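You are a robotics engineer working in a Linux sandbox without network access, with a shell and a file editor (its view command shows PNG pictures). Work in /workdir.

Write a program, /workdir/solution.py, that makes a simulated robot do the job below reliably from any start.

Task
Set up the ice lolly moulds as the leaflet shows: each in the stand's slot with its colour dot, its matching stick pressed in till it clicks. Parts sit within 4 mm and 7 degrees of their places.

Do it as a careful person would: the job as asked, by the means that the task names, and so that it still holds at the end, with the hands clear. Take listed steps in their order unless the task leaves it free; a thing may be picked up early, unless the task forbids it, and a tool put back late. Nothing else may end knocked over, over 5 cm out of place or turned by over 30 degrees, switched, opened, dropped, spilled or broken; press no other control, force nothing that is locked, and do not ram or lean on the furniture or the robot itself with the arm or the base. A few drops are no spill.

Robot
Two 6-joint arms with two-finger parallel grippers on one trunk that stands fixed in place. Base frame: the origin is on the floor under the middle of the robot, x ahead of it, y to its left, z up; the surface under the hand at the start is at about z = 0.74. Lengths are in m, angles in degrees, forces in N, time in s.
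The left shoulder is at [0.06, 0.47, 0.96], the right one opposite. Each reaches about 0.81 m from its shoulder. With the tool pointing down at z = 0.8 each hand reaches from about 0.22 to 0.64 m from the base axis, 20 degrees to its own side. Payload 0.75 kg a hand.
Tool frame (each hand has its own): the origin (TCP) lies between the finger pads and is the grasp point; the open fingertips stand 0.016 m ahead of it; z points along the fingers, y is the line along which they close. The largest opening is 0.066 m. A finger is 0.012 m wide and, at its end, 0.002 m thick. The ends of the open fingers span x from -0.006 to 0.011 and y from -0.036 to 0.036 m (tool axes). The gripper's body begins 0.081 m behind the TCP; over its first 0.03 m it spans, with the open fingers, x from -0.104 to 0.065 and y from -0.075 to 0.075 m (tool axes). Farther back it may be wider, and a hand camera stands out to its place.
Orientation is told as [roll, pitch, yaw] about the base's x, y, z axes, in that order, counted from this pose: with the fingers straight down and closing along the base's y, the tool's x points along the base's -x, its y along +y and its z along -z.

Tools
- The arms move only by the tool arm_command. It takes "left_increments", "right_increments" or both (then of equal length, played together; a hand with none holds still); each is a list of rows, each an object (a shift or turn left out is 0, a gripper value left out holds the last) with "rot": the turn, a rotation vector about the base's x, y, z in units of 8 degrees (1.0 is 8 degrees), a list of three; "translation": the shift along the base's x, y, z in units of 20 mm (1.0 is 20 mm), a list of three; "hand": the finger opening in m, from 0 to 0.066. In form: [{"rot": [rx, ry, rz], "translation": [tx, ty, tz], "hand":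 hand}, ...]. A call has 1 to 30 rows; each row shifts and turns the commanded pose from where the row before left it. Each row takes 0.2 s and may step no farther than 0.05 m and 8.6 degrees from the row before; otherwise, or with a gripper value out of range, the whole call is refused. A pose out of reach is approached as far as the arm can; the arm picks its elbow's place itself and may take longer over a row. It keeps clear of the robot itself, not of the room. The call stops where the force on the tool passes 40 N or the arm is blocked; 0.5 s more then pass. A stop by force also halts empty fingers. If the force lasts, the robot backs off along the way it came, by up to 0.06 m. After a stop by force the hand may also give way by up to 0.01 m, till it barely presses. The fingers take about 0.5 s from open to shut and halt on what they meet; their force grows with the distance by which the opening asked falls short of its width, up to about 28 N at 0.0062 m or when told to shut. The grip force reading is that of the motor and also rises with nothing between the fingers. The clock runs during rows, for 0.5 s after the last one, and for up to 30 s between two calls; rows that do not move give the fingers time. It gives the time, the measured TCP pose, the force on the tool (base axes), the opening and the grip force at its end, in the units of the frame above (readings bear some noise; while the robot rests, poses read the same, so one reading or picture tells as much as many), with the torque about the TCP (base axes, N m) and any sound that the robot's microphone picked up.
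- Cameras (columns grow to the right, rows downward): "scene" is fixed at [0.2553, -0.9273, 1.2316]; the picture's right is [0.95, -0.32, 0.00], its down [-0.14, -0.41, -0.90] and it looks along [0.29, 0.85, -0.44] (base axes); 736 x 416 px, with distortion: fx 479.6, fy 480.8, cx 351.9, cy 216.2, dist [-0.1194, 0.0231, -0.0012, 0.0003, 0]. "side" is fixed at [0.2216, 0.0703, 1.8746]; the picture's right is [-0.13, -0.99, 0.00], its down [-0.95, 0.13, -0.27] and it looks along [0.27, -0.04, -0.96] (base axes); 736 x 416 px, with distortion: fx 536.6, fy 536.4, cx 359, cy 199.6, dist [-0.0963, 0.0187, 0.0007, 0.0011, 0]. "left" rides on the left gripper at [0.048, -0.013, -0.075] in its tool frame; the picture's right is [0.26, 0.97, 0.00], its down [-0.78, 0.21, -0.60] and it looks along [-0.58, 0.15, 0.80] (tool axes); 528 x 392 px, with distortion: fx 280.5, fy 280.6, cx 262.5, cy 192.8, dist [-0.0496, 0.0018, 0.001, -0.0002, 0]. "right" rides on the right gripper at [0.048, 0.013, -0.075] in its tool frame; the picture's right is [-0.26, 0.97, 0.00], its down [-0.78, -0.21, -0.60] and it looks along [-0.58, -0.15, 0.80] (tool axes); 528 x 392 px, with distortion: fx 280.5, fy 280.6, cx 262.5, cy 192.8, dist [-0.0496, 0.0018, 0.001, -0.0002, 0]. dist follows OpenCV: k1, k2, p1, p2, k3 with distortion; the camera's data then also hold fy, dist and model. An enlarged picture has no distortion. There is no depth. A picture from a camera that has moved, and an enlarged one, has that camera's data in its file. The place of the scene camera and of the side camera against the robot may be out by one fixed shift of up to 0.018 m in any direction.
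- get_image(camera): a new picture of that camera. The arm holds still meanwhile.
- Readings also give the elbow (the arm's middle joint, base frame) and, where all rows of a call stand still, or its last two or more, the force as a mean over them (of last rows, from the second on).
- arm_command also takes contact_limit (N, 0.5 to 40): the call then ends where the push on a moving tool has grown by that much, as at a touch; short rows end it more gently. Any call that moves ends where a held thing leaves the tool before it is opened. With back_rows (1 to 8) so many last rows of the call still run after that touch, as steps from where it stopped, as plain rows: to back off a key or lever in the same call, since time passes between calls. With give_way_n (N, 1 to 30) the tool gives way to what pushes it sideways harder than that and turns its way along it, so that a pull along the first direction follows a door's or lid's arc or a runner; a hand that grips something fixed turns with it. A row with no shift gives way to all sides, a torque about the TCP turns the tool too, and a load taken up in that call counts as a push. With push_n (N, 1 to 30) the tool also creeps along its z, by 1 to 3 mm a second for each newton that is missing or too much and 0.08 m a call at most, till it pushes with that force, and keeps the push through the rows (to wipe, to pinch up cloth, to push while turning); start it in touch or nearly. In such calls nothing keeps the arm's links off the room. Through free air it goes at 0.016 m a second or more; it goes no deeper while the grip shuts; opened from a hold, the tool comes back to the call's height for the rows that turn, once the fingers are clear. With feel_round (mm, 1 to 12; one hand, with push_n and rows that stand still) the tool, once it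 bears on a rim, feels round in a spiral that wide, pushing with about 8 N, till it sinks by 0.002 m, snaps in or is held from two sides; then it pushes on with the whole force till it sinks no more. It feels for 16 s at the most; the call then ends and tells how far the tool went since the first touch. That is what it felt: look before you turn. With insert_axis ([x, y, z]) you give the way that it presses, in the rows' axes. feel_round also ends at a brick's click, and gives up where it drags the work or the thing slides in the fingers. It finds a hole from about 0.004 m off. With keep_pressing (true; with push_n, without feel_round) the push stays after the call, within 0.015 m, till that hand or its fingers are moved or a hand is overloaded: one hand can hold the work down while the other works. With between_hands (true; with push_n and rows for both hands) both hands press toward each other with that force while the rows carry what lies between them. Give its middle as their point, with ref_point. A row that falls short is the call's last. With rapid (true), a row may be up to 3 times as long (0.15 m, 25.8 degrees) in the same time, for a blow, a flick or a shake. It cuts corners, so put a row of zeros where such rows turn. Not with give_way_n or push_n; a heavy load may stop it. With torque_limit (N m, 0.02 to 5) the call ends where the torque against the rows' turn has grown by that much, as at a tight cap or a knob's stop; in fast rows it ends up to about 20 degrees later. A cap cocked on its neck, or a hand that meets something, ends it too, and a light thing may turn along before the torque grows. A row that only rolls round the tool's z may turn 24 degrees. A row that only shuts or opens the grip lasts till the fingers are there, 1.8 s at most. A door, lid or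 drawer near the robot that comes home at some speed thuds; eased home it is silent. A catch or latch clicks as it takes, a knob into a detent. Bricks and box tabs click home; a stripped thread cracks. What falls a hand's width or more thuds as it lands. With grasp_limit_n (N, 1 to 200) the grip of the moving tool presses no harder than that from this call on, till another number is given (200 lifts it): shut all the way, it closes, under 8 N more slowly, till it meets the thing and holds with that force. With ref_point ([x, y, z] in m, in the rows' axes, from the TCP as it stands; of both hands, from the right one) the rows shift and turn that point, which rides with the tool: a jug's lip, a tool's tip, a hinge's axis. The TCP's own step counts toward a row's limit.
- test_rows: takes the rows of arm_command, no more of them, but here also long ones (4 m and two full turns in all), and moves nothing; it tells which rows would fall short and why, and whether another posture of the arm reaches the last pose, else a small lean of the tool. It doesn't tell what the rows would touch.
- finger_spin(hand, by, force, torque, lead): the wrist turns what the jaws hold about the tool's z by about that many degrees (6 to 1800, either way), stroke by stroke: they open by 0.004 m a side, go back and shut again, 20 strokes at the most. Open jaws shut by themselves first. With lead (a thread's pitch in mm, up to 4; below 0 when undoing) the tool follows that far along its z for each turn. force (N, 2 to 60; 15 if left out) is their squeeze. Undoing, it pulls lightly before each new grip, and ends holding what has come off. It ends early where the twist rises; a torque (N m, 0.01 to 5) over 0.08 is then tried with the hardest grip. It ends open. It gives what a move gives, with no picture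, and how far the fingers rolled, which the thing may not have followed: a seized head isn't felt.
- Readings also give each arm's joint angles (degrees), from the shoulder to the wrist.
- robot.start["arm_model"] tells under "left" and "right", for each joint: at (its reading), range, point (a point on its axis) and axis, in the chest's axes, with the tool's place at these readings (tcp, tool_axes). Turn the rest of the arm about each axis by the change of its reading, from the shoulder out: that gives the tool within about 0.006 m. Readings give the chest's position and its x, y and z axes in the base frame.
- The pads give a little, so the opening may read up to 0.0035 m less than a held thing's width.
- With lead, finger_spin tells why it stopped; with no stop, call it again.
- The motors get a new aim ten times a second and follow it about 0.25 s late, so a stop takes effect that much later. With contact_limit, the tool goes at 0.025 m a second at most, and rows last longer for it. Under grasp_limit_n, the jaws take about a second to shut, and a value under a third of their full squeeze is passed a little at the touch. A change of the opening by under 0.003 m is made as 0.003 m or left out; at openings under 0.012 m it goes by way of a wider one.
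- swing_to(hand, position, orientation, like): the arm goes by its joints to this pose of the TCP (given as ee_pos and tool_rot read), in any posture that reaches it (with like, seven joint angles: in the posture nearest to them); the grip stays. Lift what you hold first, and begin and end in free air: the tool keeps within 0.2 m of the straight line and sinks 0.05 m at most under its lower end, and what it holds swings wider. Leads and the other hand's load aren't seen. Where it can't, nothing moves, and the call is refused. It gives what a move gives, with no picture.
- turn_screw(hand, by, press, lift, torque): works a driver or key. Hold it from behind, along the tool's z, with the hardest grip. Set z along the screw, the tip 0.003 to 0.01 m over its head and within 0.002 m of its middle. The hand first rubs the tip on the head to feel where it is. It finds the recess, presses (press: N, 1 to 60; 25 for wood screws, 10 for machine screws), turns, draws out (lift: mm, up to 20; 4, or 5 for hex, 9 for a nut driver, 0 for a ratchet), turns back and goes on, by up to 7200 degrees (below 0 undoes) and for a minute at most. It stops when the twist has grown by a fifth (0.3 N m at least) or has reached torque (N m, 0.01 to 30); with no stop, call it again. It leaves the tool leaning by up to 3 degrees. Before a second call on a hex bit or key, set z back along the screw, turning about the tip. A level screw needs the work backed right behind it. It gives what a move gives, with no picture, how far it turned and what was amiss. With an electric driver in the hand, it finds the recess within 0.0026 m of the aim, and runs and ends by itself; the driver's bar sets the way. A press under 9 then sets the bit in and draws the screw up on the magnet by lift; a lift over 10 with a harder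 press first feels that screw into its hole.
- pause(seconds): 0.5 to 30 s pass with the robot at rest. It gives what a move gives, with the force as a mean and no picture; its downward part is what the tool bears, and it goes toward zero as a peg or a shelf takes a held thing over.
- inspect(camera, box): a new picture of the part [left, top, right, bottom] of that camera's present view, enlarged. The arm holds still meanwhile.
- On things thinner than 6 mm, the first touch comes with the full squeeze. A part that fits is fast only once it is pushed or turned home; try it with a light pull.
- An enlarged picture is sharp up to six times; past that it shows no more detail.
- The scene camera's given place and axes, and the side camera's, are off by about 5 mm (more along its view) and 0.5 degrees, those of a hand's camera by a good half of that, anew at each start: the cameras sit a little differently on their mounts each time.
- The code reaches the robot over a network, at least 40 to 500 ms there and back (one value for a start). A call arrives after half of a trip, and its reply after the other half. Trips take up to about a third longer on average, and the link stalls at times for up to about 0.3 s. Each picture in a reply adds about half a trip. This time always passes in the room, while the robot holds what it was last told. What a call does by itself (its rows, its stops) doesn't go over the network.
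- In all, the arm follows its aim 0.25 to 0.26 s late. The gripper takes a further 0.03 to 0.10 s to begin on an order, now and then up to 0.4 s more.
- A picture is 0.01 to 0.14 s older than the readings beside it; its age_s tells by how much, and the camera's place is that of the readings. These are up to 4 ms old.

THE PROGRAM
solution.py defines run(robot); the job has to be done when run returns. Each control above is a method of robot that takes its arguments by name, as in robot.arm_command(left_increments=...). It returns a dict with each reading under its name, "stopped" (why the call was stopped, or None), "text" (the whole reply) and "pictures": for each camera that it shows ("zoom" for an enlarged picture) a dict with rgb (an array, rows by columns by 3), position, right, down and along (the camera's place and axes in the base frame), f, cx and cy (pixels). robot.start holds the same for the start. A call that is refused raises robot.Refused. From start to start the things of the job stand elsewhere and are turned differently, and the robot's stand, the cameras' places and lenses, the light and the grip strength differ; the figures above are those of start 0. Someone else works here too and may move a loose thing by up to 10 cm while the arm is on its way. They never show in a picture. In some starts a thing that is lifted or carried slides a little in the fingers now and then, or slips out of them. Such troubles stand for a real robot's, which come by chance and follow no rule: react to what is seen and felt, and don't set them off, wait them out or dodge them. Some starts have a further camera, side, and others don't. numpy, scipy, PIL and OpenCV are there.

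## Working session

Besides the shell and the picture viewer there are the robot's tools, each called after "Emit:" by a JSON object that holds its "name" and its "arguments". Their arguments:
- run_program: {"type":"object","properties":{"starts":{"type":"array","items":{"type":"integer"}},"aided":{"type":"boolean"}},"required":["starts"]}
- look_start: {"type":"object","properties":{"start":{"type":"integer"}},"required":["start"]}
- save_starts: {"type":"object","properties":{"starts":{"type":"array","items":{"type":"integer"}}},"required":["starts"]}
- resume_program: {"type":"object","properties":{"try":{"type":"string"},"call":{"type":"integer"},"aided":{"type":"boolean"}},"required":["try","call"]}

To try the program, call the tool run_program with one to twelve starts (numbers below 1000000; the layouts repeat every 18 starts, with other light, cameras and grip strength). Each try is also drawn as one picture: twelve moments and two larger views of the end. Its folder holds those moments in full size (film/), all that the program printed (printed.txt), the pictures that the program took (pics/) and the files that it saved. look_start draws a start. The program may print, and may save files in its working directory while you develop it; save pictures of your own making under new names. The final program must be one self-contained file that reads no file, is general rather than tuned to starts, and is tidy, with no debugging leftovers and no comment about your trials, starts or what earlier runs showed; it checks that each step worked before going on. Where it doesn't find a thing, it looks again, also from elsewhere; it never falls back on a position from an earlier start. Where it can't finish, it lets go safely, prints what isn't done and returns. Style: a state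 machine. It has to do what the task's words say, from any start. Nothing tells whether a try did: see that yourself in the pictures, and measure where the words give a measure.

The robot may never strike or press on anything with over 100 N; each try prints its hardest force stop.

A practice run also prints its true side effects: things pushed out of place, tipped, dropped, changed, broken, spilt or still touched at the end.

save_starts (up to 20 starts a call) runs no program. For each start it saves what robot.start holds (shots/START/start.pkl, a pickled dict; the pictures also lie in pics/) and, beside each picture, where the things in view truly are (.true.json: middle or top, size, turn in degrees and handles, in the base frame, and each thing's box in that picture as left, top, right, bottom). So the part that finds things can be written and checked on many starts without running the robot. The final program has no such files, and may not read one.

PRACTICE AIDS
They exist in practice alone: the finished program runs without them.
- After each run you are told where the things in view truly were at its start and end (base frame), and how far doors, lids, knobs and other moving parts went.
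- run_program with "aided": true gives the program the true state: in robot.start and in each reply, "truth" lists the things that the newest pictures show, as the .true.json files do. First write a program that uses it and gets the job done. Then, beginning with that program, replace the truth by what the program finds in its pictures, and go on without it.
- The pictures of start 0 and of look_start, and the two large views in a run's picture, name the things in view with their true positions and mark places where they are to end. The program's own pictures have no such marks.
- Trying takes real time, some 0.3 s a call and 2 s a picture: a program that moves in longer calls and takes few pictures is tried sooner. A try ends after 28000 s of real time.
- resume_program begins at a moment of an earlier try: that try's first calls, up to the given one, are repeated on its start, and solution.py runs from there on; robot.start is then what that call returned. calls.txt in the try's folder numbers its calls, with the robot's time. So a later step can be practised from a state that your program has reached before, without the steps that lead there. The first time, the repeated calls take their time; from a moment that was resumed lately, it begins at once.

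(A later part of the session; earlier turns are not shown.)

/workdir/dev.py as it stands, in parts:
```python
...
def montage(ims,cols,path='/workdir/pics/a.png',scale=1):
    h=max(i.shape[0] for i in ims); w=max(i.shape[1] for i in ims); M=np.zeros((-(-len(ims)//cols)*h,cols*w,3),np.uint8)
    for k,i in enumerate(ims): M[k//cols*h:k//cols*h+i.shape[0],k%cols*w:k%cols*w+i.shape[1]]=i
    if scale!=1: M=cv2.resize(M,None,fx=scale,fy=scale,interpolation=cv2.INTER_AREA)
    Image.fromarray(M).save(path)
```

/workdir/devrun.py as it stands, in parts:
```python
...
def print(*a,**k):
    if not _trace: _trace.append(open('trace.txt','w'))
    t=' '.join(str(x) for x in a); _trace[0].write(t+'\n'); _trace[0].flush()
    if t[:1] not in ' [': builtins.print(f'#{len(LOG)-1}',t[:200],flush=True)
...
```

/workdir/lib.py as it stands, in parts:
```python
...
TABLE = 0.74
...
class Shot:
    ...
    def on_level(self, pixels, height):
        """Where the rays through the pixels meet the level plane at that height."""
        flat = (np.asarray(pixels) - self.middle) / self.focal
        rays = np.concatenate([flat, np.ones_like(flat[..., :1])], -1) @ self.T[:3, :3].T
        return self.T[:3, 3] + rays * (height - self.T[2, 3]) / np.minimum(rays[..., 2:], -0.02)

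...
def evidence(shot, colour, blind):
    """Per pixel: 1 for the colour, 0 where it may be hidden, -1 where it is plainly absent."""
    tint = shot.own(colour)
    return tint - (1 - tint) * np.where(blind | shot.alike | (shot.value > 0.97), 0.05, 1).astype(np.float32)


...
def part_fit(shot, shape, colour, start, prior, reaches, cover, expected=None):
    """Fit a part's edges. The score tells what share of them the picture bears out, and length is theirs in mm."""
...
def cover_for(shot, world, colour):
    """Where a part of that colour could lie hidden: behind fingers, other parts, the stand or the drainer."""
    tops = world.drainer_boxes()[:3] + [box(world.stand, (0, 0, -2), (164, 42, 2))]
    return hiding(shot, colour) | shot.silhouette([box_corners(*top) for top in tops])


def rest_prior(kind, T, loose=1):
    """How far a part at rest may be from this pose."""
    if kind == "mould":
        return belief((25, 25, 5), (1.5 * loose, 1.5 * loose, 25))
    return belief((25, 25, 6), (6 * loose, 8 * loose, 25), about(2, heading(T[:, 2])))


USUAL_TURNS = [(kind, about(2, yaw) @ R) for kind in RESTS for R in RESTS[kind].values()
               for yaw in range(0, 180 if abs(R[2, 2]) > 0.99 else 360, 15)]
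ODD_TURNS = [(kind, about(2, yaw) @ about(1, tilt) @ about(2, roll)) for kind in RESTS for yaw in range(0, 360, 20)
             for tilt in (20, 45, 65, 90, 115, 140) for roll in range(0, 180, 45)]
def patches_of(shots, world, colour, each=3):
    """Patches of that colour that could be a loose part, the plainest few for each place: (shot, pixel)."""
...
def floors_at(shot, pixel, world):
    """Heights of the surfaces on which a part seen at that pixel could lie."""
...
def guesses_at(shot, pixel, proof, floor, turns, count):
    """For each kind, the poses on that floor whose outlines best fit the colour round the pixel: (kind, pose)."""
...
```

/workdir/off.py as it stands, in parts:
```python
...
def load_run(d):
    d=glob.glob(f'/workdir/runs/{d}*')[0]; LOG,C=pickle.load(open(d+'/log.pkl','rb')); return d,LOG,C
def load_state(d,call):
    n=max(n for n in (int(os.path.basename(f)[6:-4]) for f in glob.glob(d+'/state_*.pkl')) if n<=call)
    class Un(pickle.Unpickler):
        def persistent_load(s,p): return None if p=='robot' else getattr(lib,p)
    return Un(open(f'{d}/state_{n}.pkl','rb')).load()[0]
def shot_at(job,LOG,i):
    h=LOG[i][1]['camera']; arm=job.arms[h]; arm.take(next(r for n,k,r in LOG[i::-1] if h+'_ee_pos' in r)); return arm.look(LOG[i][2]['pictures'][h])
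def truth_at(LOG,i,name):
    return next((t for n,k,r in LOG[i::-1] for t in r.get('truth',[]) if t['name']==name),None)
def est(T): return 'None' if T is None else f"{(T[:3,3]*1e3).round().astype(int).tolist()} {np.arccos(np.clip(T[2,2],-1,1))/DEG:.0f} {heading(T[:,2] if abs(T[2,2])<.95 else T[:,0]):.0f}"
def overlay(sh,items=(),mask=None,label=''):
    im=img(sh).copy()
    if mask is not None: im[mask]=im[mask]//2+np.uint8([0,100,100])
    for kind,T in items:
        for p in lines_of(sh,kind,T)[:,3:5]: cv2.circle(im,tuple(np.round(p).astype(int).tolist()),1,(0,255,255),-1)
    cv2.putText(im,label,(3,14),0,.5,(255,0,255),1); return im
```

```bash
cd /workdir && cat parts/80_scout.py
```

```text
# ---------------------------------------------------------------- looking about

# Tool poses of the left arm (x, y, azimuth, lean, roll) from which its camera covers its half of the table.
SWEEP = ((0.32, 0.35, -45, 45, -135), (0.56, 0.45, 0, 30, -135), (0.62, 0.35, 0, 30, -135),
         (0.56, 0.25, -20, 45, -135), (0.52, 0.08, -45, 45, -135), (0.38, 0.15, -45, 30, -135),
         (0.32, 0.05, -45, 30, -135))
# Views of the stand by the left arm: place along it, azimuth, lean, roll and distance.
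STAND_VIEWS = ((0.04, -10, 30, -90, 0.27), (0.06, -15, 25, 0, 0.25), (0.06, -30, 30, 30, 0.28))
LOOKALIKES = pose(np.array([about(2, 90), about(1, 180), about(1, 180) @ about(2, 90)]))
# Ways in which a part can lie between the fingers.
PINCHED = [pose(about(1, swing), PINCH) @ pose(about(2, roll), (x, 0, z)) for swing in range(0, 360, 15)
           for roll in (0, 90) for x in (-0.008, 0, 0.008) for z in np.arange(-0.036, 0.04, 0.009)]


def corners(shape, T):
    return apply(T, np.vstack([solid[::len(solid) // 12] for solid in SHAPES[shape]]))


class Scout:
    """Keeps the picture of the world true, with the hands' cameras."""

    def __init__(self, world, arms, navigator):
        self.world, self.arms, self.navigator = world, arms, navigator

    def view(self, arm, goal):
        self.navigator.travel(arm, goal, None if arm.held else WIDE_OPEN)
        return arm.look()

    def view_of(self, arm, part, points, near):
        """A picture of these points of the part, and round it, from somewhere near that tool pose."""
        return self.view(arm, self.navigator.vantage(arm, near, points, arm.opening if arm.held else WIDE_OPEN, part))

    def sweep(self, arm):
        side = SIDE[arm.hand]
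        self.navigator.make_room_for(arm)
        return [self.view(arm, pose(aim(azimuth * side, lean, roll * side), (x, y * side, 1.1)))
                for x, y, azimuth, lean, roll in SWEEP]

    def stand_views(self, arm, middle):
        side, shots = SIDE[arm.hand], []
        self.navigator.make_room_for(arm)
        for along, azimuth, lean, roll, distance in STAND_VIEWS:
            R = aim(azimuth * side, lean, roll * side)
            eye = middle + [0, along * side, 0] - distance * sight_line(arm, R)
            T = pose(R, np.maximum(eye - R @ arm.mount[:3, 3], [-1, -1, 0.92]))
            if np.isfinite(strain(arm.joints(T))):
                shots.append(self.view(arm, T))
        return shots

    def survey(self):
        """Look over the whole table, calibrate the arms on the stand and find everything."""
        world, shots = self.world, []
        for arm in self.arms.values():
            shots += self.sweep(arm)
            arm.balance(shots[-len(SWEEP):])
            places = [place for shot in shots for _, place in dot_row(shot)]
            if places:
                shots += self.stand_views(arm, np.mean(places, 0) - [DOT_OFFSET, 0, 0])
        row = max(map(dot_row, shots[::-1]), key=len)
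        if len(row) < 6:
            raise Setback("the stand's dots are not to be seen")
        world.order = [colour for colour, _ in row]
        world.stand = calibrate(self.arms.values(), shots, world.order, stand_from(row, world.order))
        self.find_fixtures(shots)
        for colour in HUES:
            for kind, T in find_pair(shots, world, colour).items():
                world.parts[kind, colour].T = T

    def find_fixtures(self, shots):
        world = self.world
        world.drainer, world.heaps = find_drainer(shots), find_heaps(shots)
        world.leaflet = find_leaflet(shots, world.stand)

    def stand_seen(self, shot):
        """Correct the pose of the stand from one picture, if it is about where it was thought to be."""
        world, prior = self.world, belief((4, 4, 2), (0.6, 0.6, 1.5))
        fit = stand_fit(shot, world.order, levelled(world.stand, STAND_TOP), prior, wide=True)
        if fit.support < 35 or not dots_near(shot, world.order, fit.T, 0.002):
            return False
        world.move_stand(fit.T)
        return True

    def find_stand(self):
        """Look for the stand anew, first where it was and then over the whole table."""
        world, arms = self.world, [arm for arm in self.arms.values() if not arm.held]
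        for look in (lambda arm: self.stand_views(arm, world.stand[:3, 3]), self.sweep):
            for arm in arms:
                shot = max(look(arm), key=lambda shot: len(dot_row(shot)), default=None)
                if shot and dot_row(shot):
                    world.move_stand(stand_from(dot_row(shot), world.order))
                    self.stand_seen(shot)
                    return
        raise Setback("the stand is not to be seen")

    def apart_from_partner(self, shot, part):
        """The shot, allowing for the other part of that colour if that one is in the stand or in the hand."""
        partner = self.world.partner(part)
        if partner is shot.arm.held:
            return shot.with_twin(partner.kind, shot.arm.T @ shot.arm.in_hand)
        return shot.with_twin(partner.kind, partner.T) if partner.seated else shot

    def lying_fit(self, shot, part, starts, prior):
        shot = self.apart_from_partner(shot, part)
        return best_fit(shot, part.kind, part.colour, starts, prior, cover_for(shot, self.world, part.colour))

    def recognised(self, shot, part):
        """Correct the pose of a lying part from a picture of all of it, if that shows it as it was thought to lie."""
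        prior = belief((6, 6, 3), (4, 4, 8))
        starts = [nudged(part.T, np.r_[shift, 0, 0, 0]) for shift in np.vstack([np.zeros(3), circle(8, 4)])]
        fit = self.lying_fit(shot, part, starts, prior)
        doubt = fit.score < 0.75 or self.lying_fit(shot, part, fit.T @ LOOKALIKES, prior).gain > fit.gain + 10
        if fit.score < 0.6 or fit.length < 30 or (doubt and not part.studied):
            return False
        part.T = fit.T
        for other in self.world.loose():
            if other is not part and apart(other.T, part.T)[0] < 130 and shot.shows(corners(other.kind, other.T)).all():
                fit = self.lying_fit(shot, other, [other.T], prior)
                other.T = fit.T if fit.score > 0.8 and fit.length > 150 else other.T
        return True

    def still_there(self, shot, part):
        """Correct the pose of a lying part from close by, unless the picture speaks against its being there."""
        fit = self.lying_fit(shot, part, [part.T], belief((3, 3, 1.5), (1.5, 1.5, 4)))
        if fit.score > 0.6 and fit.length > 30 and np.less(apart(fit.T, part.T), (8, 12)).all():
            part.T = fit.T
            return True
        return fit.length < 60

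    def seen_in_hand(self, shot, arm, spread=((4, 1.5, 4), (2.5, 8, 2.5))):
        """Correct the pose of the part in that arm's fingers; the spread is given in the tool's axes."""
        part, tool = arm.held, arm.T
        shot = self.apart_from_partner(shot, part)
        cover = hiding(shot, part.colour)

        def fit_from(in_hand):
            prior = belief(*spread, tool[:3, :3], tool[:3, :3] @ (PINCH - in_hand[:3, 3]))
            return best_fit(shot, part.kind, part.colour, [tool @ in_hand], prior, cover)

        fit = fit_from(arm.in_hand)
        if fit.score < 0.8:
            proof = evidence(shot, part.colour, cover)
            guesses = sorted(PINCHED, key=lambda guess: -proof[shot.silhouette(SOLIDS[part.kind], tool @ guess)].sum())
            guesses = [shifted(arm.in_hand, slide * UP) for slide in (0.005, 0.01)] + unlike(guesses[:80], 10, 20)[:12]
            rivals = [rival for rival in map(fit_from, guesses) if rival.score > 0.7]
            fit = max([fit] + rivals, key=lambda rival: rival.gain - sum(mismatch(rival.T, tool @ arm.in_hand)) / 2)
        if fit.score < 0.6 or fit.length < 40:
            return False
        arm.in_hand = inverse(tool) @ fit.T
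        return True

    def seen_in_slot(self, shot, part):
        """Correct the pose of a mould, or of a stick with its mould, that is in the stand."""
        goal, slot = self.world.goal(part), self.world.goal(self.world.parts["mould", part.colour])
        shot, prior = self.apart_from_partner(shot, part), belief((2, 2, 2), (3, 3, 3), lever=slot[:3, 3] - goal[:3, 3])
        starts = [nudged(slot, (0, 0, 0, *tip, 0)) @ inverse(slot) @ goal
                  for tip in ((0, 0), (8, 0), (-8, 0), (0, 8), (0, -8))]
        fit = best_fit(shot, "seated " + part.kind, part.colour, starts, prior, hiding(shot, part.colour), goal)
        if fit.score < 0.65 or fit.length < 80:
            return False
        part.T = fit.T
        if part.kind == "stick":
            self.world.partner(part).T = fit.T @ inverse(STICK_IN_MOULD)
        return True

    def confirm(self, part):
        """Find the stand anew with a free hand and see whether the part is in its place there."""
        self.find_stand()
        place = self.world.goal(part)[:3, 3]
        arm = min((arm for arm in self.arms.values() if not arm.held), key=lambda arm: -SIDE[arm.hand] * place[1])
        if not any([self.seen_in_slot(shot, part) for shot in self.stand_views(arm, place)]):
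            part.lose(self.world.goal(part))
            raise Setback(f"the {part} is not in its place")

    def study(self, part, place):
        """Look at a place from three sides and take the part's pose from that, if it lies there."""
        options = {arm: self.navigator.viewpoints(arm, place) for arm in self.arms.values() if not arm.held}
        arm = max(options, key=lambda arm: np.exp(-options[arm][2]).sum())
        (q, eyes, costs), shots = options[arm], []
        self.navigator.make_room_for(arm)
        for _ in range(min(3, len(q))):
            best = costs.argmin()
            shots.append(self.apart_from_partner(self.view(arm, q[best]), part))
            costs = costs + 5 * np.exp(-np.square(np.linalg.norm(unit(eyes - place) - unit(eyes[best] - place), axis=1) / 0.5))
        found = sightings(shots, self.world, part.colour, thorough=True)
        for k, guess in enumerate(found):
            if guess.kind == part.kind and all(apart(other.T, guess.T)[0] > 30 for other in found[:k]):
                part.T, part.studied = guess.T, True
                return True
        return False

    def locate(self, part):
        """Look for a part: where it was last, then wherever its colour shows, then under the drainer."""
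        world = self.world
        if part.last_place is not None and self.study(part, np.r_[part.last_place[:2], TABLE + 0.025]):
            return True
        shots = [shot for arm in self.arms.values() for shot in self.sweep(arm)]
        self.find_fixtures(shots)
        shots = [self.apart_from_partner(shot, part) for shot in shots]
        leads = [guess.T[:3, 3] for guess in sightings(shots, world, part.colour) if guess.kind == part.kind][:2]
        leads += [shot.on_level(pixel, TABLE + 0.025) for shot, pixel in patches_of(shots, world, part.colour, 1)][:4]
        if world.drainer is not None:
            leads.append(world.drainer[:3, 3] - 0.04 * UP)
        return any(self.study(part, place) for k, place in enumerate(leads)
                   if all(np.linalg.norm(place - other) > 0.05 for other in leads[:k]))
```

```bash
cd /workdir && cat parts/90_job.py
```

```text
# ---------------------------------------------------------------- the job

SQUEEZE = {"top": 14, "middle": 14, "flange": 20, "blade": 20, "handle": 200}
PRESS_FORCES = (4, 8, 12, 16, 21, 27)
PATIENCE = 7
# Heights over its place at which a part is about to enter, and at which it has.
GATE = {"mould": 0.042, "stick": 0.012}
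INSIDE = {"mould": 0.030, "stick": 0.0015}
# Sideways steps with which a part is tried again where it lands on the edge.
HOPS = np.vstack([np.zeros(3), circle(0.002, 4), circle(0.0035, 8)[1::2]])


class Job:
    """The state machine: each state is a method that does one step, checks it and gives the next state."""

    def __init__(self, robot):
        self.robot, self.world = robot, World()
        self.arms = {hand: Arm(robot, hand) for hand in HANDS}
        self.navigator = Navigator(self.world, self.arms)
        self.scout = Scout(self.world, self.arms, self.navigator)
        self.planner = self.part = self.arm = self.outlook = self.reach = self.target = None
        self.errands, self.setbacks, self.checks = [], 0, 0

    def run(self):
        state = self.survey
        while state:
            try:
                state = state()
            except (Setback, self.robot.Refused, ValueError, np.linalg.LinAlgError) as trouble:
                state = self.after(trouble, state)

    def after(self, trouble, state):
        """The state that follows a failed one."""
        print(f"{self.part or 'job'}, {state.__name__}: {trouble}")
        if self.part:
            self.part.setbacks += 1
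        if not self.part or state == self.recover:
            self.setbacks += 1
        if state == self.finish:
            return self.report
        return self.recover if self.setbacks < PATIENCE else self.finish

    def due(self):
        """The parts that are left of the first unfinished step, those that gave little trouble first."""
        for step in self.world.steps():
            left = [part for part in step if not part.seated and part.setbacks < PATIENCE
                    and (part.kind == "mould" or self.world.partner(part).seated)]
            if left:
                return sorted(left, key=lambda part: part.setbacks // 3)
        return []

    def may_seat(self, part):
        return part in self.due() and part not in self.errands

    def plan(self, part):
        self.part, self.outlook = part, self.planner.outlook(part, self.may_seat(part))
        self.reach = self.planner.pick(part, self.outlook, self.world.boxes(part))
        return self.reach and self.reach.cost < HOPELESS

    def crooked(self, part):
        rim = pose(p=(0, 0, {"mould": 0.0375, "stick": 0.005}[part.kind]))
        distance, angle = mismatch(part.T @ rim, self.world.goal(part) @ rim)
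        return distance > 3.5 or angle > 5.5

    def tool_for(self, T):
        """The tool pose, near the present one, that brings the held part to pose T."""
        return like(T, self.arm.T @ self.arm.in_hand) @ inverse(self.arm.in_hand)

    def check_grip(self, shot):
        before = self.arm.in_hand
        if not self.scout.seen_in_hand(shot, self.arm) or mismatch(before, self.arm.in_hand)[1] > 12:
            raise Setback("it has shifted in the fingers")

    def marks(self, part):
        """Points that a picture should show to tell where the part's place in the stand is."""
        world, slot = self.world, self.world.order.index(part.colour)
        dots = apply(world.stand, DOTS[max(slot - 1, 0):slot + 2])
        if part.seated:
            return np.vstack([corners("seated " + part.kind, world.goal(part)), dots])
        return np.vstack([apply(world.goal(part), ring(15, 23, 0, 8)), dots, dots, dots])

    # ---- states

    def survey(self):
        self.scout.survey()
        self.planner = Planner(self.world, self.arms)
        self.errands = self.planner.hemmed_in()
        return self.choose

    def choose(self):
        """Find missing parts, then fetch those that would get hemmed in, then follow the leaflet."""
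        for self.part in self.world.parts.values():
            if self.part.T is None and self.part.setbacks < PATIENCE:
                return self.search
        self.errands = [part for part in self.errands if part.T is not None and part.setbacks < 3]
        due = self.due()
        if not due:
            self.part = None
            return self.check
        if any(self.plan(part) for part in self.errands + due):
            return self.approach
        self.part = part = due[0]
        self.errands = [other for other in self.world.loose() if other is not part and not other.stops
                        and min(apart(other.T, T)[0] for T in (part.T, self.world.goal(part))) < 120]
        if not self.errands:
            part.lose(part.T)
        raise Setback("there is no way to take it")

    def search(self):
        if not self.scout.locate(self.part):
            self.part.setbacks += 2
            raise Setback("it is not to be seen")
        return self.choose

    def approach(self):
        """Take a good look at the part, then bring the open fingers in front of it."""
        part, self.arm = self.part, self.reach.arm
        self.navigator.make_room_for(self.arm)
        shot = self.scout.view_of(self.arm, part, corners(part.kind, part.T), self.reach.off())
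        if not self.scout.recognised(shot, part):
            part.lose(part.T)
            raise Setback("it does not lie as expected")
        part.studied = False
        self.reach = self.planner.pick(part, self.outlook, self.world.boxes(part), [self.arm.hand])
        if not self.reach:
            raise Setback("this hand cannot take it")
        self.navigator.travel(self.arm, self.reach.off(), self.reach.opening)
        return self.grasp

    def grasp(self):
        arm, part, reach, planned = self.arm, self.part, self.reach, self.part.T
        if not self.scout.still_there(arm.look(), part):
            part.lose(part.T)
            raise Setback("it has been moved")
        reach.T = part.T @ inverse(planned) @ reach.T
        arm.glide(reach.off(0.035), reach.T)
        arm.settle(reach.T)
        self.shut_on(arm, part.T, reach.grasp)
        arm.glide(*self.planner.way_out(arm))
        return self.carry

    def shut_on(self, arm, T, grasp):
        """Shut the fingers on the part at pose T and check that they meet something of its width."""
        arm.grip(0, SQUEEZE[grasp.feature])
        thickness = next(feature[4] for feature in FEATURES[self.part.kind] if feature[0] == grasp.feature) * MM
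        if not max(thickness - 0.006, 0.0005) < arm.opening < grasp.width + 0.008:
            raise Setback("the fingers have not got it")
        arm.hold(self.part, T)

    def carry(self):
        """See how the part lies in the fingers and choose where it goes next."""
        arm, part, planner = self.arm, self.part, self.planner
        if not self.scout.seen_in_hand(arm.look(), arm):
            if arm.opening < 0.0005:
                raise Setback("it has left the fingers")
            if not self.scout.seen_in_hand(self.scout.view(arm, home_of(arm)), arm):
                return self.put_back
        grasp, outlook = grasp_of(arm), self.outlook
        costs = planner.lay_costs(arm, part, outlook.stops, grasp)[..., 0] + np.minimum(outlook.lying, HOPELESS)[:, None]
        stop, turn = best_of(costs)
        options = [(costs[stop, turn], self.set_down, outlook.stops[stop] @ HALF_TURN[turn] @ grasp.T[0])]
        if self.may_seat(part):
            costs = planner.seat_costs(arm, part, grasp)[:, 0]
            options.append((costs.min(), self.aim, self.world.goal(part) @ HALF_TURN[costs.argmin()] @ grasp.T[0]))
            if grasp.feature[0] == "blade":
                cost, *meeting = planner.meeting(arm)
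                options.append((cost, self.hand_over, meeting))
        cost, state, self.target = min(options, key=lambda option: option[0])
        return state if np.isfinite(cost) else self.put_back

    def set_down(self):
        arm, part, stop = self.arm, self.part, self.target @ self.arm.in_hand
        self.navigator.make_room_for(arm)
        self.navigator.travel(arm, shifted(self.target, 0.03 * UP))
        self.check_grip(arm.look())
        part.stops += 1
        part.setbacks += part.stops > 2
        self.errands = [other for other in self.errands if other is not part]
        return self.leave(self.tool_for(stop))

    def put_back(self):
        """With nowhere to take the part in this grasp, lower it as it is onto a free place and start afresh."""
        arm, part = self.arm, self.part
        part.setbacks += 1
        turns = (about(2, np.arange(0, 360, 30)) @ (arm.T @ arm.in_hand)[:3, :3])[:, None]
        poses = resting(part.kind, turns, np.unique(self.outlook.stops[:, :3, 3] * [1, 1, 0], axis=0)).reshape(-1, 4, 4)
        poses = np.vstack([shifted(poses, height * UP) for height in (0, 0.015, 0.03)])
        costs = self.planner.lay_costs(arm, part, poses, grasp_of(arm))[:, 0, 0] + 200 * poses[:, 2, 3]
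        self.navigator.make_room_for(arm)
        self.navigator.travel(arm, shifted(poses[costs.argmin()], 0.03 * UP) @ inverse(arm.in_hand))
        self.leave(self.tool_for(poses[costs.argmin()]))
        part.lose(part.T)
        return self.choose

    def leave(self, T):
        """Lower the tool to T, let go and back off."""
        arm = self.arm
        arm.glide(shifted(T, 0.001 * UP), step=6)
        self.part.T, arm.held = arm.T @ arm.in_hand, None
        arm.grip(arm.opening + PLAY)
        arm.glide(backed(arm.T))
        return self.choose

    def hand_over(self):
        """Hold the stick out by its blade; the other hand takes it by its handle."""
        giver, taker, (meeting, take) = self.arm, self.arms[OTHER[self.arm.hand]], self.target
        grasp = self.planner.takes[np.argmin([mismatch(inverse(take) @ T, np.eye(4))[1] for T in self.planner.takes.T])]

        def taking():
            return giver.T @ giver.in_hand @ take

        self.navigator.park(taker)
        self.navigator.travel(giver, meeting)
        self.scout.seen_in_hand(giver.look(), giver)
        self.navigator.travel(taker, backed(taking(), 0.08), grasp.opening())
        for distance, spread in ((0.035, 5), (0, 3)):
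            if not self.scout.seen_in_hand(taker.look(), giver, ([spread] * 3, [spread] * 3)):
                raise Setback("the taking hand does not see it")
            if gap_between(arm_balls(taker, taker.joints(taking())), placed(giver.T, hand_balls(giver.hand, giver.opening))) < 0:
                raise Setback("it has slid too far in the fingers")
            taker.glide(backed(taking(), distance))
        taker.settle(taking())
        self.shut_on(taker, giver.T @ giver.in_hand, grasp)
        self.arm, giver.held = taker, None
        giver.grip(giver.opening + PLAY)
        giver.glide(backed(giver.T, 0.06))
        taker.take(giver.reply)
        return self.carry

    def aim(self):
        """Hold the part over the stand where both it and its place can be seen, then right over its place."""
        arm, part, world = self.arm, self.part, self.world
        mould, height = world.parts["mould", part.colour], ENTRY[part.kind]
        self.navigator.make_room_for(arm)
        shot = self.scout.view_of(arm, mould, self.marks(mould), shifted(self.target, (height + 0.01) * UP))
        stand_seen = self.scout.stand_seen(shot)
        self.check_grip(shot)
        if part is mould and not stand_seen:
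            self.scout.find_stand()
        elif part is not mould and not self.scout.seen_in_slot(shot, mould):
            self.scout.confirm(mould)
        self.target = world.goal(part)
        if part is not mould:
            rim = apply(mould.T, RIM).mean(0)
            self.target = pose(about(2, heading(mould.T[:, 0])), rim - FLANGE.mean(0))
        self.navigator.make_room_for(arm)
        self.navigator.travel(arm, shifted(self.tool_for(self.target), height * UP))
        return self.insert

    def insert(self):
        """Lower the part into its place. Where it lands on the edge, lift it and try a little to the side."""
        arm, kind = self.arm, self.part.kind
        self.check_grip(arm.look())
        arm.heard_click, aimed = False, self.target
        arm.glide(shifted(self.tool_for(aimed), ENTRY[kind] * UP))
        for hop in HOPS:
            self.target = shifted(aimed, hop)
            T = self.tool_for(self.target)
            arm.glide(shifted(T, GATE[kind] * UP), step=6)
            arm.settle(shifted(T, GATE[kind] * UP))
            arm.glide(shifted(T, INSIDE[kind] * UP), step=4)
            if arm.heard_click or arm.T[2, 3] < T[2, 3] + INSIDE[kind] + 0.004:
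                return self.press if kind == "stick" else self.lower
            arm.glide(shifted(T, GATE[kind] * UP))
            self.check_grip(arm.look())
        raise Setback("it does not go in")

    def lower(self):
        T = self.tool_for(self.target)
        self.arm.glide(shifted(T, 0.001 * UP), step=6)
        if self.arm.T[2, 3] > T[2, 3] + 0.007:
            raise Setback("it does not go down")
        return self.release

    def press(self):
        """Press the stick down harder and harder until it clicks."""
        arm, T = self.arm, self.tool_for(self.target)
        for force in PRESS_FORCES:
            if not arm.heard_click:
                try:
                    arm.press(T, force)
                except Stopped:
                    break
        self.part.clicked |= arm.heard_click
        return self.release

    def release(self):
        arm = self.arm
        arm.relax()
        self.part.T, arm.held = arm.T @ arm.in_hand, None
        arm.grip(arm.opening + SEAT_PLAY + 0.001)
        arm.glide(backed(arm.T))
        return self.verify

    def verify(self):
        """See that the part is in its place, upright and, if it is a stick, has clicked."""
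        arm, part = self.arm, self.part
        part.seated = True
        shot = self.scout.view_of(arm, part, self.marks(part), shifted(arm.T, 0.02 * UP))
        if not (self.scout.stand_seen(shot) and self.scout.seen_in_slot(shot, part)):
            self.scout.confirm(part)
        if (self.crooked(part) or (part.kind == "stick" and not part.clicked)) and part.setbacks < PATIENCE:
            part.setbacks += 1
            return self.straighten
        return self.choose

    def straighten(self):
        """Take hold of a part that is in the stand, set it upright; a stick that has not clicked is put in anew."""
        part, world = self.part, self.world
        grasps = self.planner.square[part.kind]
        costs = np.array([self.planner.seat_costs(arm, part, grasps) for arm in self.arms.values()])
        hand, turn, k = best_of(costs)
        if not np.isfinite(costs.min()):
            raise Setback("no hand gets at it")
        self.arm = arm = self.arms[HANDS[hand]]

        def taking():
            upright, pinch = world.goal(part) @ HALF_TURN[turn], apply(grasps.T[k], PINCH[None])
            return shifted(upright @ grasps.T[k], (apply(like(part.T, upright), pinch) - apply(upright, pinch))[0])

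        self.navigator.make_room_for(arm)
        shot = self.scout.view_of(arm, part, self.marks(part), backed(taking()))
        self.scout.stand_seen(shot)
        if not self.scout.seen_in_slot(shot, part):
            return self.verify
        self.navigator.travel(arm, backed(taking()), grasps[k].opening(SEAT_PLAY))
        arm.glide(taking())
        arm.settle(taking())
        self.shut_on(arm, part.T, grasps[k])
        self.target = world.goal(part)
        T = self.tool_for(self.target)
        if part.kind == "stick" and not part.clicked:
            arm.glide(*self.planner.way_out(arm))
            part.seated = False
            return self.carry
        arm.glide(shifted(arm.T, 0.003 * UP), shifted(T, 0.005 * UP), step=3)
        arm.settle(shifted(T, 0.005 * UP))
        return self.lower

    def recover(self):
        """See what the hands hold after a setback, get them into free air and go on."""
        reply = self.robot.pause(seconds=1.0)
        for arm in self.arms.values():
            arm.take(reply)
            if arm.held and (arm.opening < 0.0005 or (
                    reply[arm.hand + "_finger_force"] < 2 and not self.scout.seen_in_hand(arm.look(), arm))):
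                arm.held.lose(arm.T)
                arm.held = None
        for arm in sorted(self.arms.values(), key=lambda arm: arm.held is not None):
            if self.navigator.gaps(arm, arm.q[None])[0] < 0.01:
                arm.relax()
                if arm.held:
                    arm.glide(*self.planner.way_out(arm))
                else:
                    arm.grip(arm.opening + PLAY)
                    arm.glide(backed(arm.T))
        for self.arm in self.arms.values():
            if self.arm.held:
                return self.carry
        return self.choose if self.planner else self.survey

    def check(self):
        """Look over the finished stand with each hand and straighten what has been pushed crooked."""
        self.checks += 1
        for self.arm, colours in zip(self.arms.values(), (self.world.order[:3], self.world.order[3:])):
            shots = self.scout.stand_views(self.arm, self.world.stand[:3, 3])
            for colour in colours:
                mould, stick = (self.world.parts[kind, colour] for kind in SOLIDS)
                part, verdicts = stick if stick.seated else mould, []
                for shot in shots if part.seated else ():
                    if self.scout.stand_seen(shot) and self.scout.seen_in_slot(shot, part):
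                        verdicts.append(self.crooked(part))
                if part.seated and 2 * sum(verdicts) >= len(verdicts) and self.checks < PATIENCE:
                    self.part = part
                    return self.straighten
        return self.finish

    def finish(self):
        """Leave whatever is still held on the table and take both hands clear."""
        for self.arm in self.arms.values():
            if self.arm.held:
                self.part = self.arm.held
                self.put_back()
        for arm in self.arms.values():
            self.navigator.park(arm)
        return self.report

    def report(self):
        left = [str(part) for part in self.world.parts.values()
                if not part.seated or self.crooked(part) or (part.kind == "stick" and not part.clicked)]
        print("Not done: " + ", ".join(left) if left else "All six moulds and sticks are in place.")


def run(robot):
    Job(robot).run()
```

```bash
cd /workdir && cat build.py devrun.py off.py t33.py dev.py; ls; ls runs | tail -30
```

```text
import glob,sys
src=''.join(open(f).read() for f in sorted(glob.glob('/workdir/parts/*.py')))
open('/workdir/lib.py','w').write(src)
if len(sys.argv)>1:
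    open('/workdir/solution.py','w').write(src+''.join('\n\n'+open(f).read() for f in sys.argv[1:] if f!='final'))
import pickle,time,os,traceback
np.set_printoptions(suppress=True,precision=1,linewidth=200)
LOG=[]; TRUTH={}; CASES=[]
import builtins
_trace=[]
def print(*a,**k):
    if not _trace: _trace.append(open('trace.txt','w'))
    t=' '.join(str(x) for x in a); _trace[0].write(t+'\n'); _trace[0].flush()
    if t[:1] not in ' [': builtins.print(f'#{len(LOG)-1}',t[:200],flush=True)
class Rec:
    def __init__(s,robot): s.r=robot; s.start=robot.start; s.Refused=robot.Refused; s.note('start',{},robot.start)
    def note(s,n,k,r):
        LOG.append((n,k,r))
        for t in r.get('truth',[]): TRUTH[t['name']]=t
        if r.get('heard') or r.get('stopped'): print('     !',len(LOG)-1,r.get('heard'),str(r.get('stopped'))[:150])
    def __getattr__(s,n):
        f=getattr(s.r,n)
        def g(**k):
            r=f(**k); s.note(n,k,r); return r
        return g
def true_of(part):
    t=TRUTH.get(f'{part.colour} lolly {part.kind}')
    return '' if not t else f"true {(np.array(t['centre'])*1e3).round().astype(int).tolist()} {t['tilt']:.0f} {t['yaw']:.0f}"
def est(T): return 'None' if T is None else f"{(T[:3,3]*1e3).round().astype(int).tolist()} {np.arccos(np.clip(T[2,2],-1,1))/DEG:.0f} {heading(T[:,0]):.0f}"
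FITS=[]
_best_fit=best_fit
def best_fit(*a,**k):
    f=_best_fit(*a,**k); FITS.append(f); return f
_stand_fit=stand_fit
def stand_fit(*a,**k):
    f=_stand_fit(*a,**k); FITS.append(f); return f
def traced(name):
    f=getattr(Scout,name)
    def g(self,shot,*a,**k):
        FITS.clear(); x=a[0] if a else None
        get=lambda: self.world.stand if x is None else (x.in_hand if isinstance(x,Arm) else x.T)
        before=get(); part=x.held if isinstance(x,Arm) else x; w=self.world
        case=dict(name=name,call=len(LOG)-1,cam=shot.T.copy(),gains=shot.arm.gains,blind=np.packbits(shot.blind),stand=w.stand,drainer=w.drainer,order=w.order,tool=shot.arm.T,opening=shot.arm.opening,hand=shot.arm.hand,
                  held=shot.arm.held and (shot.arm.held.kind,shot.arm.T@shot.arm.in_hand))
        if part: case.update(kind=part.kind,colour=part.colour,T=x.T@x.in_hand if isinstance(x,Arm) else x.T,holder=x.T if isinstance(x,Arm) else None,goal=w.goal(part),partner=w.partner(part).T if w.partner(part).seated else None,truth=TRUTH.get(f'{part.colour} lolly {part.kind}'))
        case['picture']=next((r['pictures'][shot.arm.hand] for n,k2,r in LOG[::-1] if n=='get_image' and shot.arm.hand in r['pictures'] and np.allclose(joints_near(shot.arm.hand,camera_pose(r['pictures'][shot.arm.hand])@inverse(shot.arm.given_mount),shot.q),shot.q,atol=.05)),None); case['true_stand']=TRUTH.get('lolly stand'); CASES.append(case)
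        ok=f(self,shot,*a,**k); case['ok']=ok; fit=FITS[0]
        if name=='seen_in_slot': before=self.world.goal(x)
        print(f"     {name} #{len(LOG)-1} {'ok' if ok else 'NO'} s{fit.score:.2f} n{fit.support} L{fit.length:.0f} fits{len(FITS)}",difference(like(get(),before),before) if ok else '',
              [round(float(g.gain/max(fit.gain,1)),2) for g in FITS[1:2]] if name=='recognised' else '')
        return ok
    setattr(Scout,name,g)
for n in ('stand_seen','recognised','still_there','seen_in_hand','seen_in_slot'): traced(n)
_study=Scout.study
def study(self,part,place):
    ok=_study(self,part,place); print('     study',part,(place*1e3).round(),ok,est(part.T),true_of(part),'#',len(LOG)-1); return ok
Scout.study=study
def rel(arm):
    p=arm.held; t=TRUTH.get(f'{p.colour} lolly {p.kind}'); st=TRUTH.get('lolly stand')
    if not t or not st: return ''
    if p.kind=='stick': m=TRUTH[f'{p.colour} lolly mould']; g=np.array(m['centre'])+[0,0,.0325]; mt=m['tilt']
    else: g=apply(pose(about(2,st['yaw']),np.array(st['centre'])+[0,0,.022]),np.array([[SLOT_PLACES[JOB.world.order.index(p.colour)],0,0]]))[0]; mt=0
    return f"true rel {(np.array(t['centre'])-g)*1e3} tilt {t['tilt']:.0f}/{mt:.0f} est rel {difference(arm.T@arm.in_hand,JOB.target)[:3]} F{arm.reply[arm.hand+'_contact_force']}"
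_follow=Arm.follow
def follow(self,legs,*a,**k):
    _follow(self,legs,*a,**k); who=[f.name for f in traceback.extract_stack()[-5:-1]]
    if self.held and {'insert','press','lower'}&set(who): print('       ',len(LOG)-1,who[-2],rel(self))
Arm.follow=follow
class Pick(pickle.Pickler):
    def persistent_id(s,o): return 'robot' if isinstance(o,Rec) else (o.__name__ if isinstance(o,type) and o.__module__==Rec.__module__ else None)
def dev_run(robot):
    global JOB
    R=Rec(robot); t0=time.time(); job=Job(R); state=job.survey; base=0
    if os.path.exists('/workdir/resume.txt') and robot.start['t']>1:
        path=open('/workdir/resume.txt').read().strip()
        class Un(pickle.Unpickler):
            def persistent_load(s,p): return R if p=='robot' else globals()[p]
        job,name,base=Un(open(path,'rb')).load(); job.planner=Planner(job.world,job.arms); state=getattr(job,name); LOG[:0]=[('old',{},{})]*base
    JOB=job
    try:
        while state:
            name=state.__name__; p=job.part; a=job.arm
            if name in ('choose','check') and job.planner:
                try:
                    P,job.planner=job.planner,None; o,job.outlook=job.outlook,None
                    Pick(open(f'state_{len(LOG)-1}.pkl','wb')).dump((job,name,len(LOG)-1))
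                except Exception as e: print('nopickle',e)
                job.planner,job.outlook=P,o
            s=f'[{len(LOG)-1} {time.time()-t0:.0f}s] {name}'
            if name in ('approach','grasp'):
                r=job.reach; s+=f" {p} {r.arm.hand} {r.grasp.feature} c{r.cost:.1f} g{r.grasp.cost:.1f} w{r.grasp.width/MM:.0f} l{lean_of(r.grasp.T):.0f} wl{lean_of(r.T):.0f} gap{clearance(placed(r.T,hand_balls(r.arm.hand,r.opening)),job.world.boxes(p),0)/MM:.0f} {est(p.T)} {true_of(p)}"
            elif a and a.held: s+=f" {a.hand} o{a.opening/MM:.1f} l{lean_of(inverse(a.in_hand)):.0f} F{a.reply[a.hand+'_contact_force']} {est(a.T@a.in_hand)} {true_of(a.held)}"
            elif name=='choose' and p: s+=f' after {p} {est(p.T)} {true_of(p)}'
            print(s,flush=True)
            try: state=state()
            except (Setback,R.Refused) as trouble: state=job.after(trouble,state)
            if name=='survey' and job.planner: print('   errands',[str(p) for p in job.errands],'stand',est(job.world.stand),'drainer',est(job.world.drainer))
            if time.time()-t0>LIMIT: print('dev time limit'); break
    except Exception: print(' ',traceback.format_exc()); print('CRASH',traceback.format_exc()[-150:])
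    finally:
        st=TRUTH.get('lolly stand')
        if st and job.world.order:
            out=[]
            for p in job.world.parts.values():
                t=TRUTH.get(f'{p.colour} lolly {p.kind}')
                g=apply(pose(about(2,st['yaw']),np.array(st['centre'])+[0,0,.022+(.0325 if p.kind=='stick' else 0)]),np.array([[SLOT_PLACES[job.world.order.index(p.colour)],0,0]]))[0]
                out.append(f"{p.colour[0]}{p.kind[0]} "+(f"{np.linalg.norm(t['centre']-g)*1e3:.0f}/{t['tilt']:.0f}" if t else '?'))
            print('END',f'{time.time()-t0:.0f}s',' '.join(out))
        pickle.dump((LOG,CASES),open('log.pkl','wb'))
import sys
LIMIT=2700
run=dev_run
from dev import *
import lib,os
def load_run(d):
    d=glob.glob(f'/workdir/runs/{d}*')[0]; LOG,C=pickle.load(open(d+'/log.pkl','rb')); return d,LOG,C
def load_state(d,call):
    n=max(n for n in (int(os.path.basename(f)[6:-4]) for f in glob.glob(d+'/state_*.pkl')) if n<=call)
    class Un(pickle.Unpickler):
        def persistent_load(s,p): return None if p=='robot' else getattr(lib,p)
    return Un(open(f'{d}/state_{n}.pkl','rb')).load()[0]
def shot_at(job,LOG,i):
    h=LOG[i][1]['camera']; arm=job.arms[h]; arm.take(next(r for n,k,r in LOG[i::-1] if h+'_ee_pos' in r)); return arm.look(LOG[i][2]['pictures'][h])
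def truth_at(LOG,i,name):
    return next((t for n,k,r in LOG[i::-1] for t in r.get('truth',[]) if t['name']==name),None)
def est(T): return 'None' if T is None else f"{(T[:3,3]*1e3).round().astype(int).tolist()} {np.arccos(np.clip(T[2,2],-1,1))/DEG:.0f} {heading(T[:,2] if abs(T[2,2])<.95 else T[:,0]):.0f}"
def overlay(sh,items=(),mask=None,label=''):
    im=img(sh).copy()
    if mask is not None: im[mask]=im[mask]//2+np.uint8([0,100,100])
    for kind,T in items:
        for p in lines_of(sh,kind,T)[:,3:5]: cv2.circle(im,tuple(np.round(p).astype(int).tolist()),1,(0,255,255),-1)
    cv2.putText(im,label,(3,14),0,.5,(255,0,255),1); return im
from off import *
d,LOG,C=load_run(sys.argv[1]); col=sys.argv[2]; ids=list(map(int,sys.argv[3:])); job=load_state(d,ids[0]); w=job.world
if ids[0]<300 and not w.heaps: print('no heaps')
shots=[shot_at(job,LOG,i) for i in ids]; print('heaps',[(est(T),h) for T,h in w.heaps])
P=patches_of(shots,w,col); print([(shots.index(s),p.round()) for s,p in P])
S=sightings(shots,w,col,True)
for g in S: print(g.kind,est(g.T),round(g.gain),round(g.quality,2))
montage([overlay(s,[(g.kind,g.T) for g in S[:1]],s.own(col)>.5) for s in shots],3)
import sys,pickle,json,time,glob
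sys.path.insert(0,'/workdir')
from lib import *
from PIL import Image
np.set_printoptions(suppress=True,precision=1,linewidth=220)
STARTS=list(range(36))+[1000,5001]
def start(s): return pickle.load(open(f'/workdir/shots/{s}/start.pkl','rb'))
def img(shot,g=1): return (np.clip(shot.rgb,0,1)**g*255).astype(np.uint8)
def dots(im,uv,c=(255,0,255),k=1):
    for q in uv*k+(k-1)/2:
        if 0<=q[0]<im.shape[1]-1 and 0<=q[1]<im.shape[0]-1: im[int(round(q[1])),int(round(q[0]))]=c
    return im
def montage(ims,cols,path='/workdir/pics/a.png',scale=1):
    h=max(i.shape[0] for i in ims); w=max(i.shape[1] for i in ims); M=np.zeros((-(-len(ims)//cols)*h,cols*w,3),np.uint8)
    for k,i in enumerate(ims): M[k//cols*h:k//cols*h+i.shape[0],k%cols*w:k%cols*w+i.shape[1]]=i
    if scale!=1: M=cv2.resize(M,None,fx=scale,fy=scale,interpolation=cv2.INTER_AREA)
    Image.fromarray(M).save(path)
__pycache__
all13.sh
build.py
calib.pkl
cases.py
close.py
dev.py
devrun.py
exp1.py
exp10.py
exp2.py
exp3.py
exp4.py
exp5.py
exp6.py
exp7.py
exp8.py
exp9.py
exp_head.py
exp_log.py
lib.py
mont.py
o1.txt
o13.txt
o2.txt
off.py
parts
parts_old
parts_v2
pics
pm.py
pv.py
replay.py
replay2.py
rough.pkl
runs
series.pkl
shots
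show.py
solution.py
src
start0
t1.py
t10.py
t11.py
t12.py
t13.py
t14.py
t15.py
t16.py
t17.py
t18.py
t19.py
t2.py
t20.py
t21.py
t22.py
t23.py
t24.py
t25.py
t26.py
t27.py
t28.py
t29.py
t3.py
t30.py
t31.py
t32.py
t33.py
t4.py
t5.py
t6.py
t7.py
t8.py
t9.py
tile.py
track.pkl
worlds
012_start21
012_start22
012_start23
012_start24
012_start25
013_start26
013_start27
013_start28
013_start29
013_start30
013_start31
013_start32
013_start33
013_start34
013_start35
014_start0
015_start0
016_start0
017_start0
018_start0
019_start0
020_start0
021_start0
021b_start0
022_start0
023_start1
023_start2
023_start3
024_start3
025_start3
```

```bash
cd /workdir && python build.py && cat > t34.py <<'EOF'
from off import *
d,LOG,C=load_run(sys.argv[1]); col=sys.argv[2]; ids=list(map(int,sys.argv[3:])); job=load_state(d,ids[0]); w=job.world
shots=[shot_at(job,LOG,i) for i in ids]
t=truth_at(LOG,ids[-1],f'{col} lolly stick'); print({k:t[k] for k in t if k in('centre','tilt','yaw','size')})
covers={s:cover_for(s,w,col) for s in shots}; ims=[]
for shot,pixel in patches_of(shots,w,col):
    proof=evidence(shot,col,covers[shot]); out=[]
    print(shots.index(shot),pixel.round(),(shot.on_level(pixel,TABLE+.025)*1e3).round(),floors_at(shot,pixel,w))
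    for floor in floors_at(shot,pixel,w):
        for kind,T in guesses_at(shot,pixel,proof,floor,USUAL_TURNS+ODD_TURNS,6):
            fit=part_fit(shot,kind,col,T,rest_prior(kind,T,3),(8,5,3,2),covers[shot])
            out.append((fit.gain,fit.score,fit.length,kind,floor,fit.T,T))
    out.sort(key=lambda o:-o[0])
    for o in out[:3]: print('   ',round(o[0]),round(o[1],2),round(o[2]),o[3],o[4],est(o[6]),est(o[5]))
    if out:
        im=overlay(shot,[(out[0][3],out[0][5])],covers[shot]); x,y=np.clip(pixel.astype(int)-[110,90],0,[528-220,392-180]); ims.append(cv2.resize(im[y:y+180,x:x+220],None,fx=2,fy=2))
montage(ims[:9],3)
EOF
python t34.py 023_start3 orange 84 86 88
```

```text
{'centre': [0.438, -0.39, 0.758], 'size': [0.036, 0.052, 0.094], 'yaw': 91.0, 'tilt': 80}
2 [231.  90.] [ 452. -404.  765.] [0.7]
    -140 0.15 198 stick 0.743 [441, -384, 778] 45 120 [437, -375, 782] 45 125
    -157 0.1 198 mould 0.743 [432, -379, 782] 140 -40 [429, -374, 785] 140 -45
    -200 0.21 340 mould 0.743 [461, -430, 757] 87 105 [455, -420, 761] 84 106
0 [249.  73.] [ 446. -386.  765.] [0.7]
    -425 -0.43 228 mould 0.743 [452, -431, 783] 45 -80 [454, -433, 780] 44 -81
    -467 -0.34 279 stick 0.743 [472, -439, 762] 97 -60 [467, -437, 768] 100 -62
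    -468 -0.37 269 stick 0.743 [475, -437, 781] 140 -140 [475, -439, 782] 142 -145
1 [339. 193.] [ 433. -460.  765.] [0.7 0.8]
    5 0.54 53 stick 0.782 [499, -472, 826] 20 20 [498, -472, 828] 26 17
    -15 0.34 46 stick 0.782 [499, -472, 826] 20 20 [498, -473, 827] 26 24
    -16 0.45 157 mould 0.743 [438, -481, 781] 115 -100 [437, -480, 780] 113 -101
1 [449.  57.] [ 513. -457.  765.] [0.7 0.8]
    -93 -0.01 91 stick 0.743 [503, -465, 787] 20 40 [503, -465, 789] 20 40
    -103 -0.23 71 mould 0.782 [469, -483, 820] 180 -90 [470, -485, 820] 177 -87
    -109 -0.47 56 stick 0.782 [470, -487, 826] 20 0 [470, -485, 827] 20 -2
```

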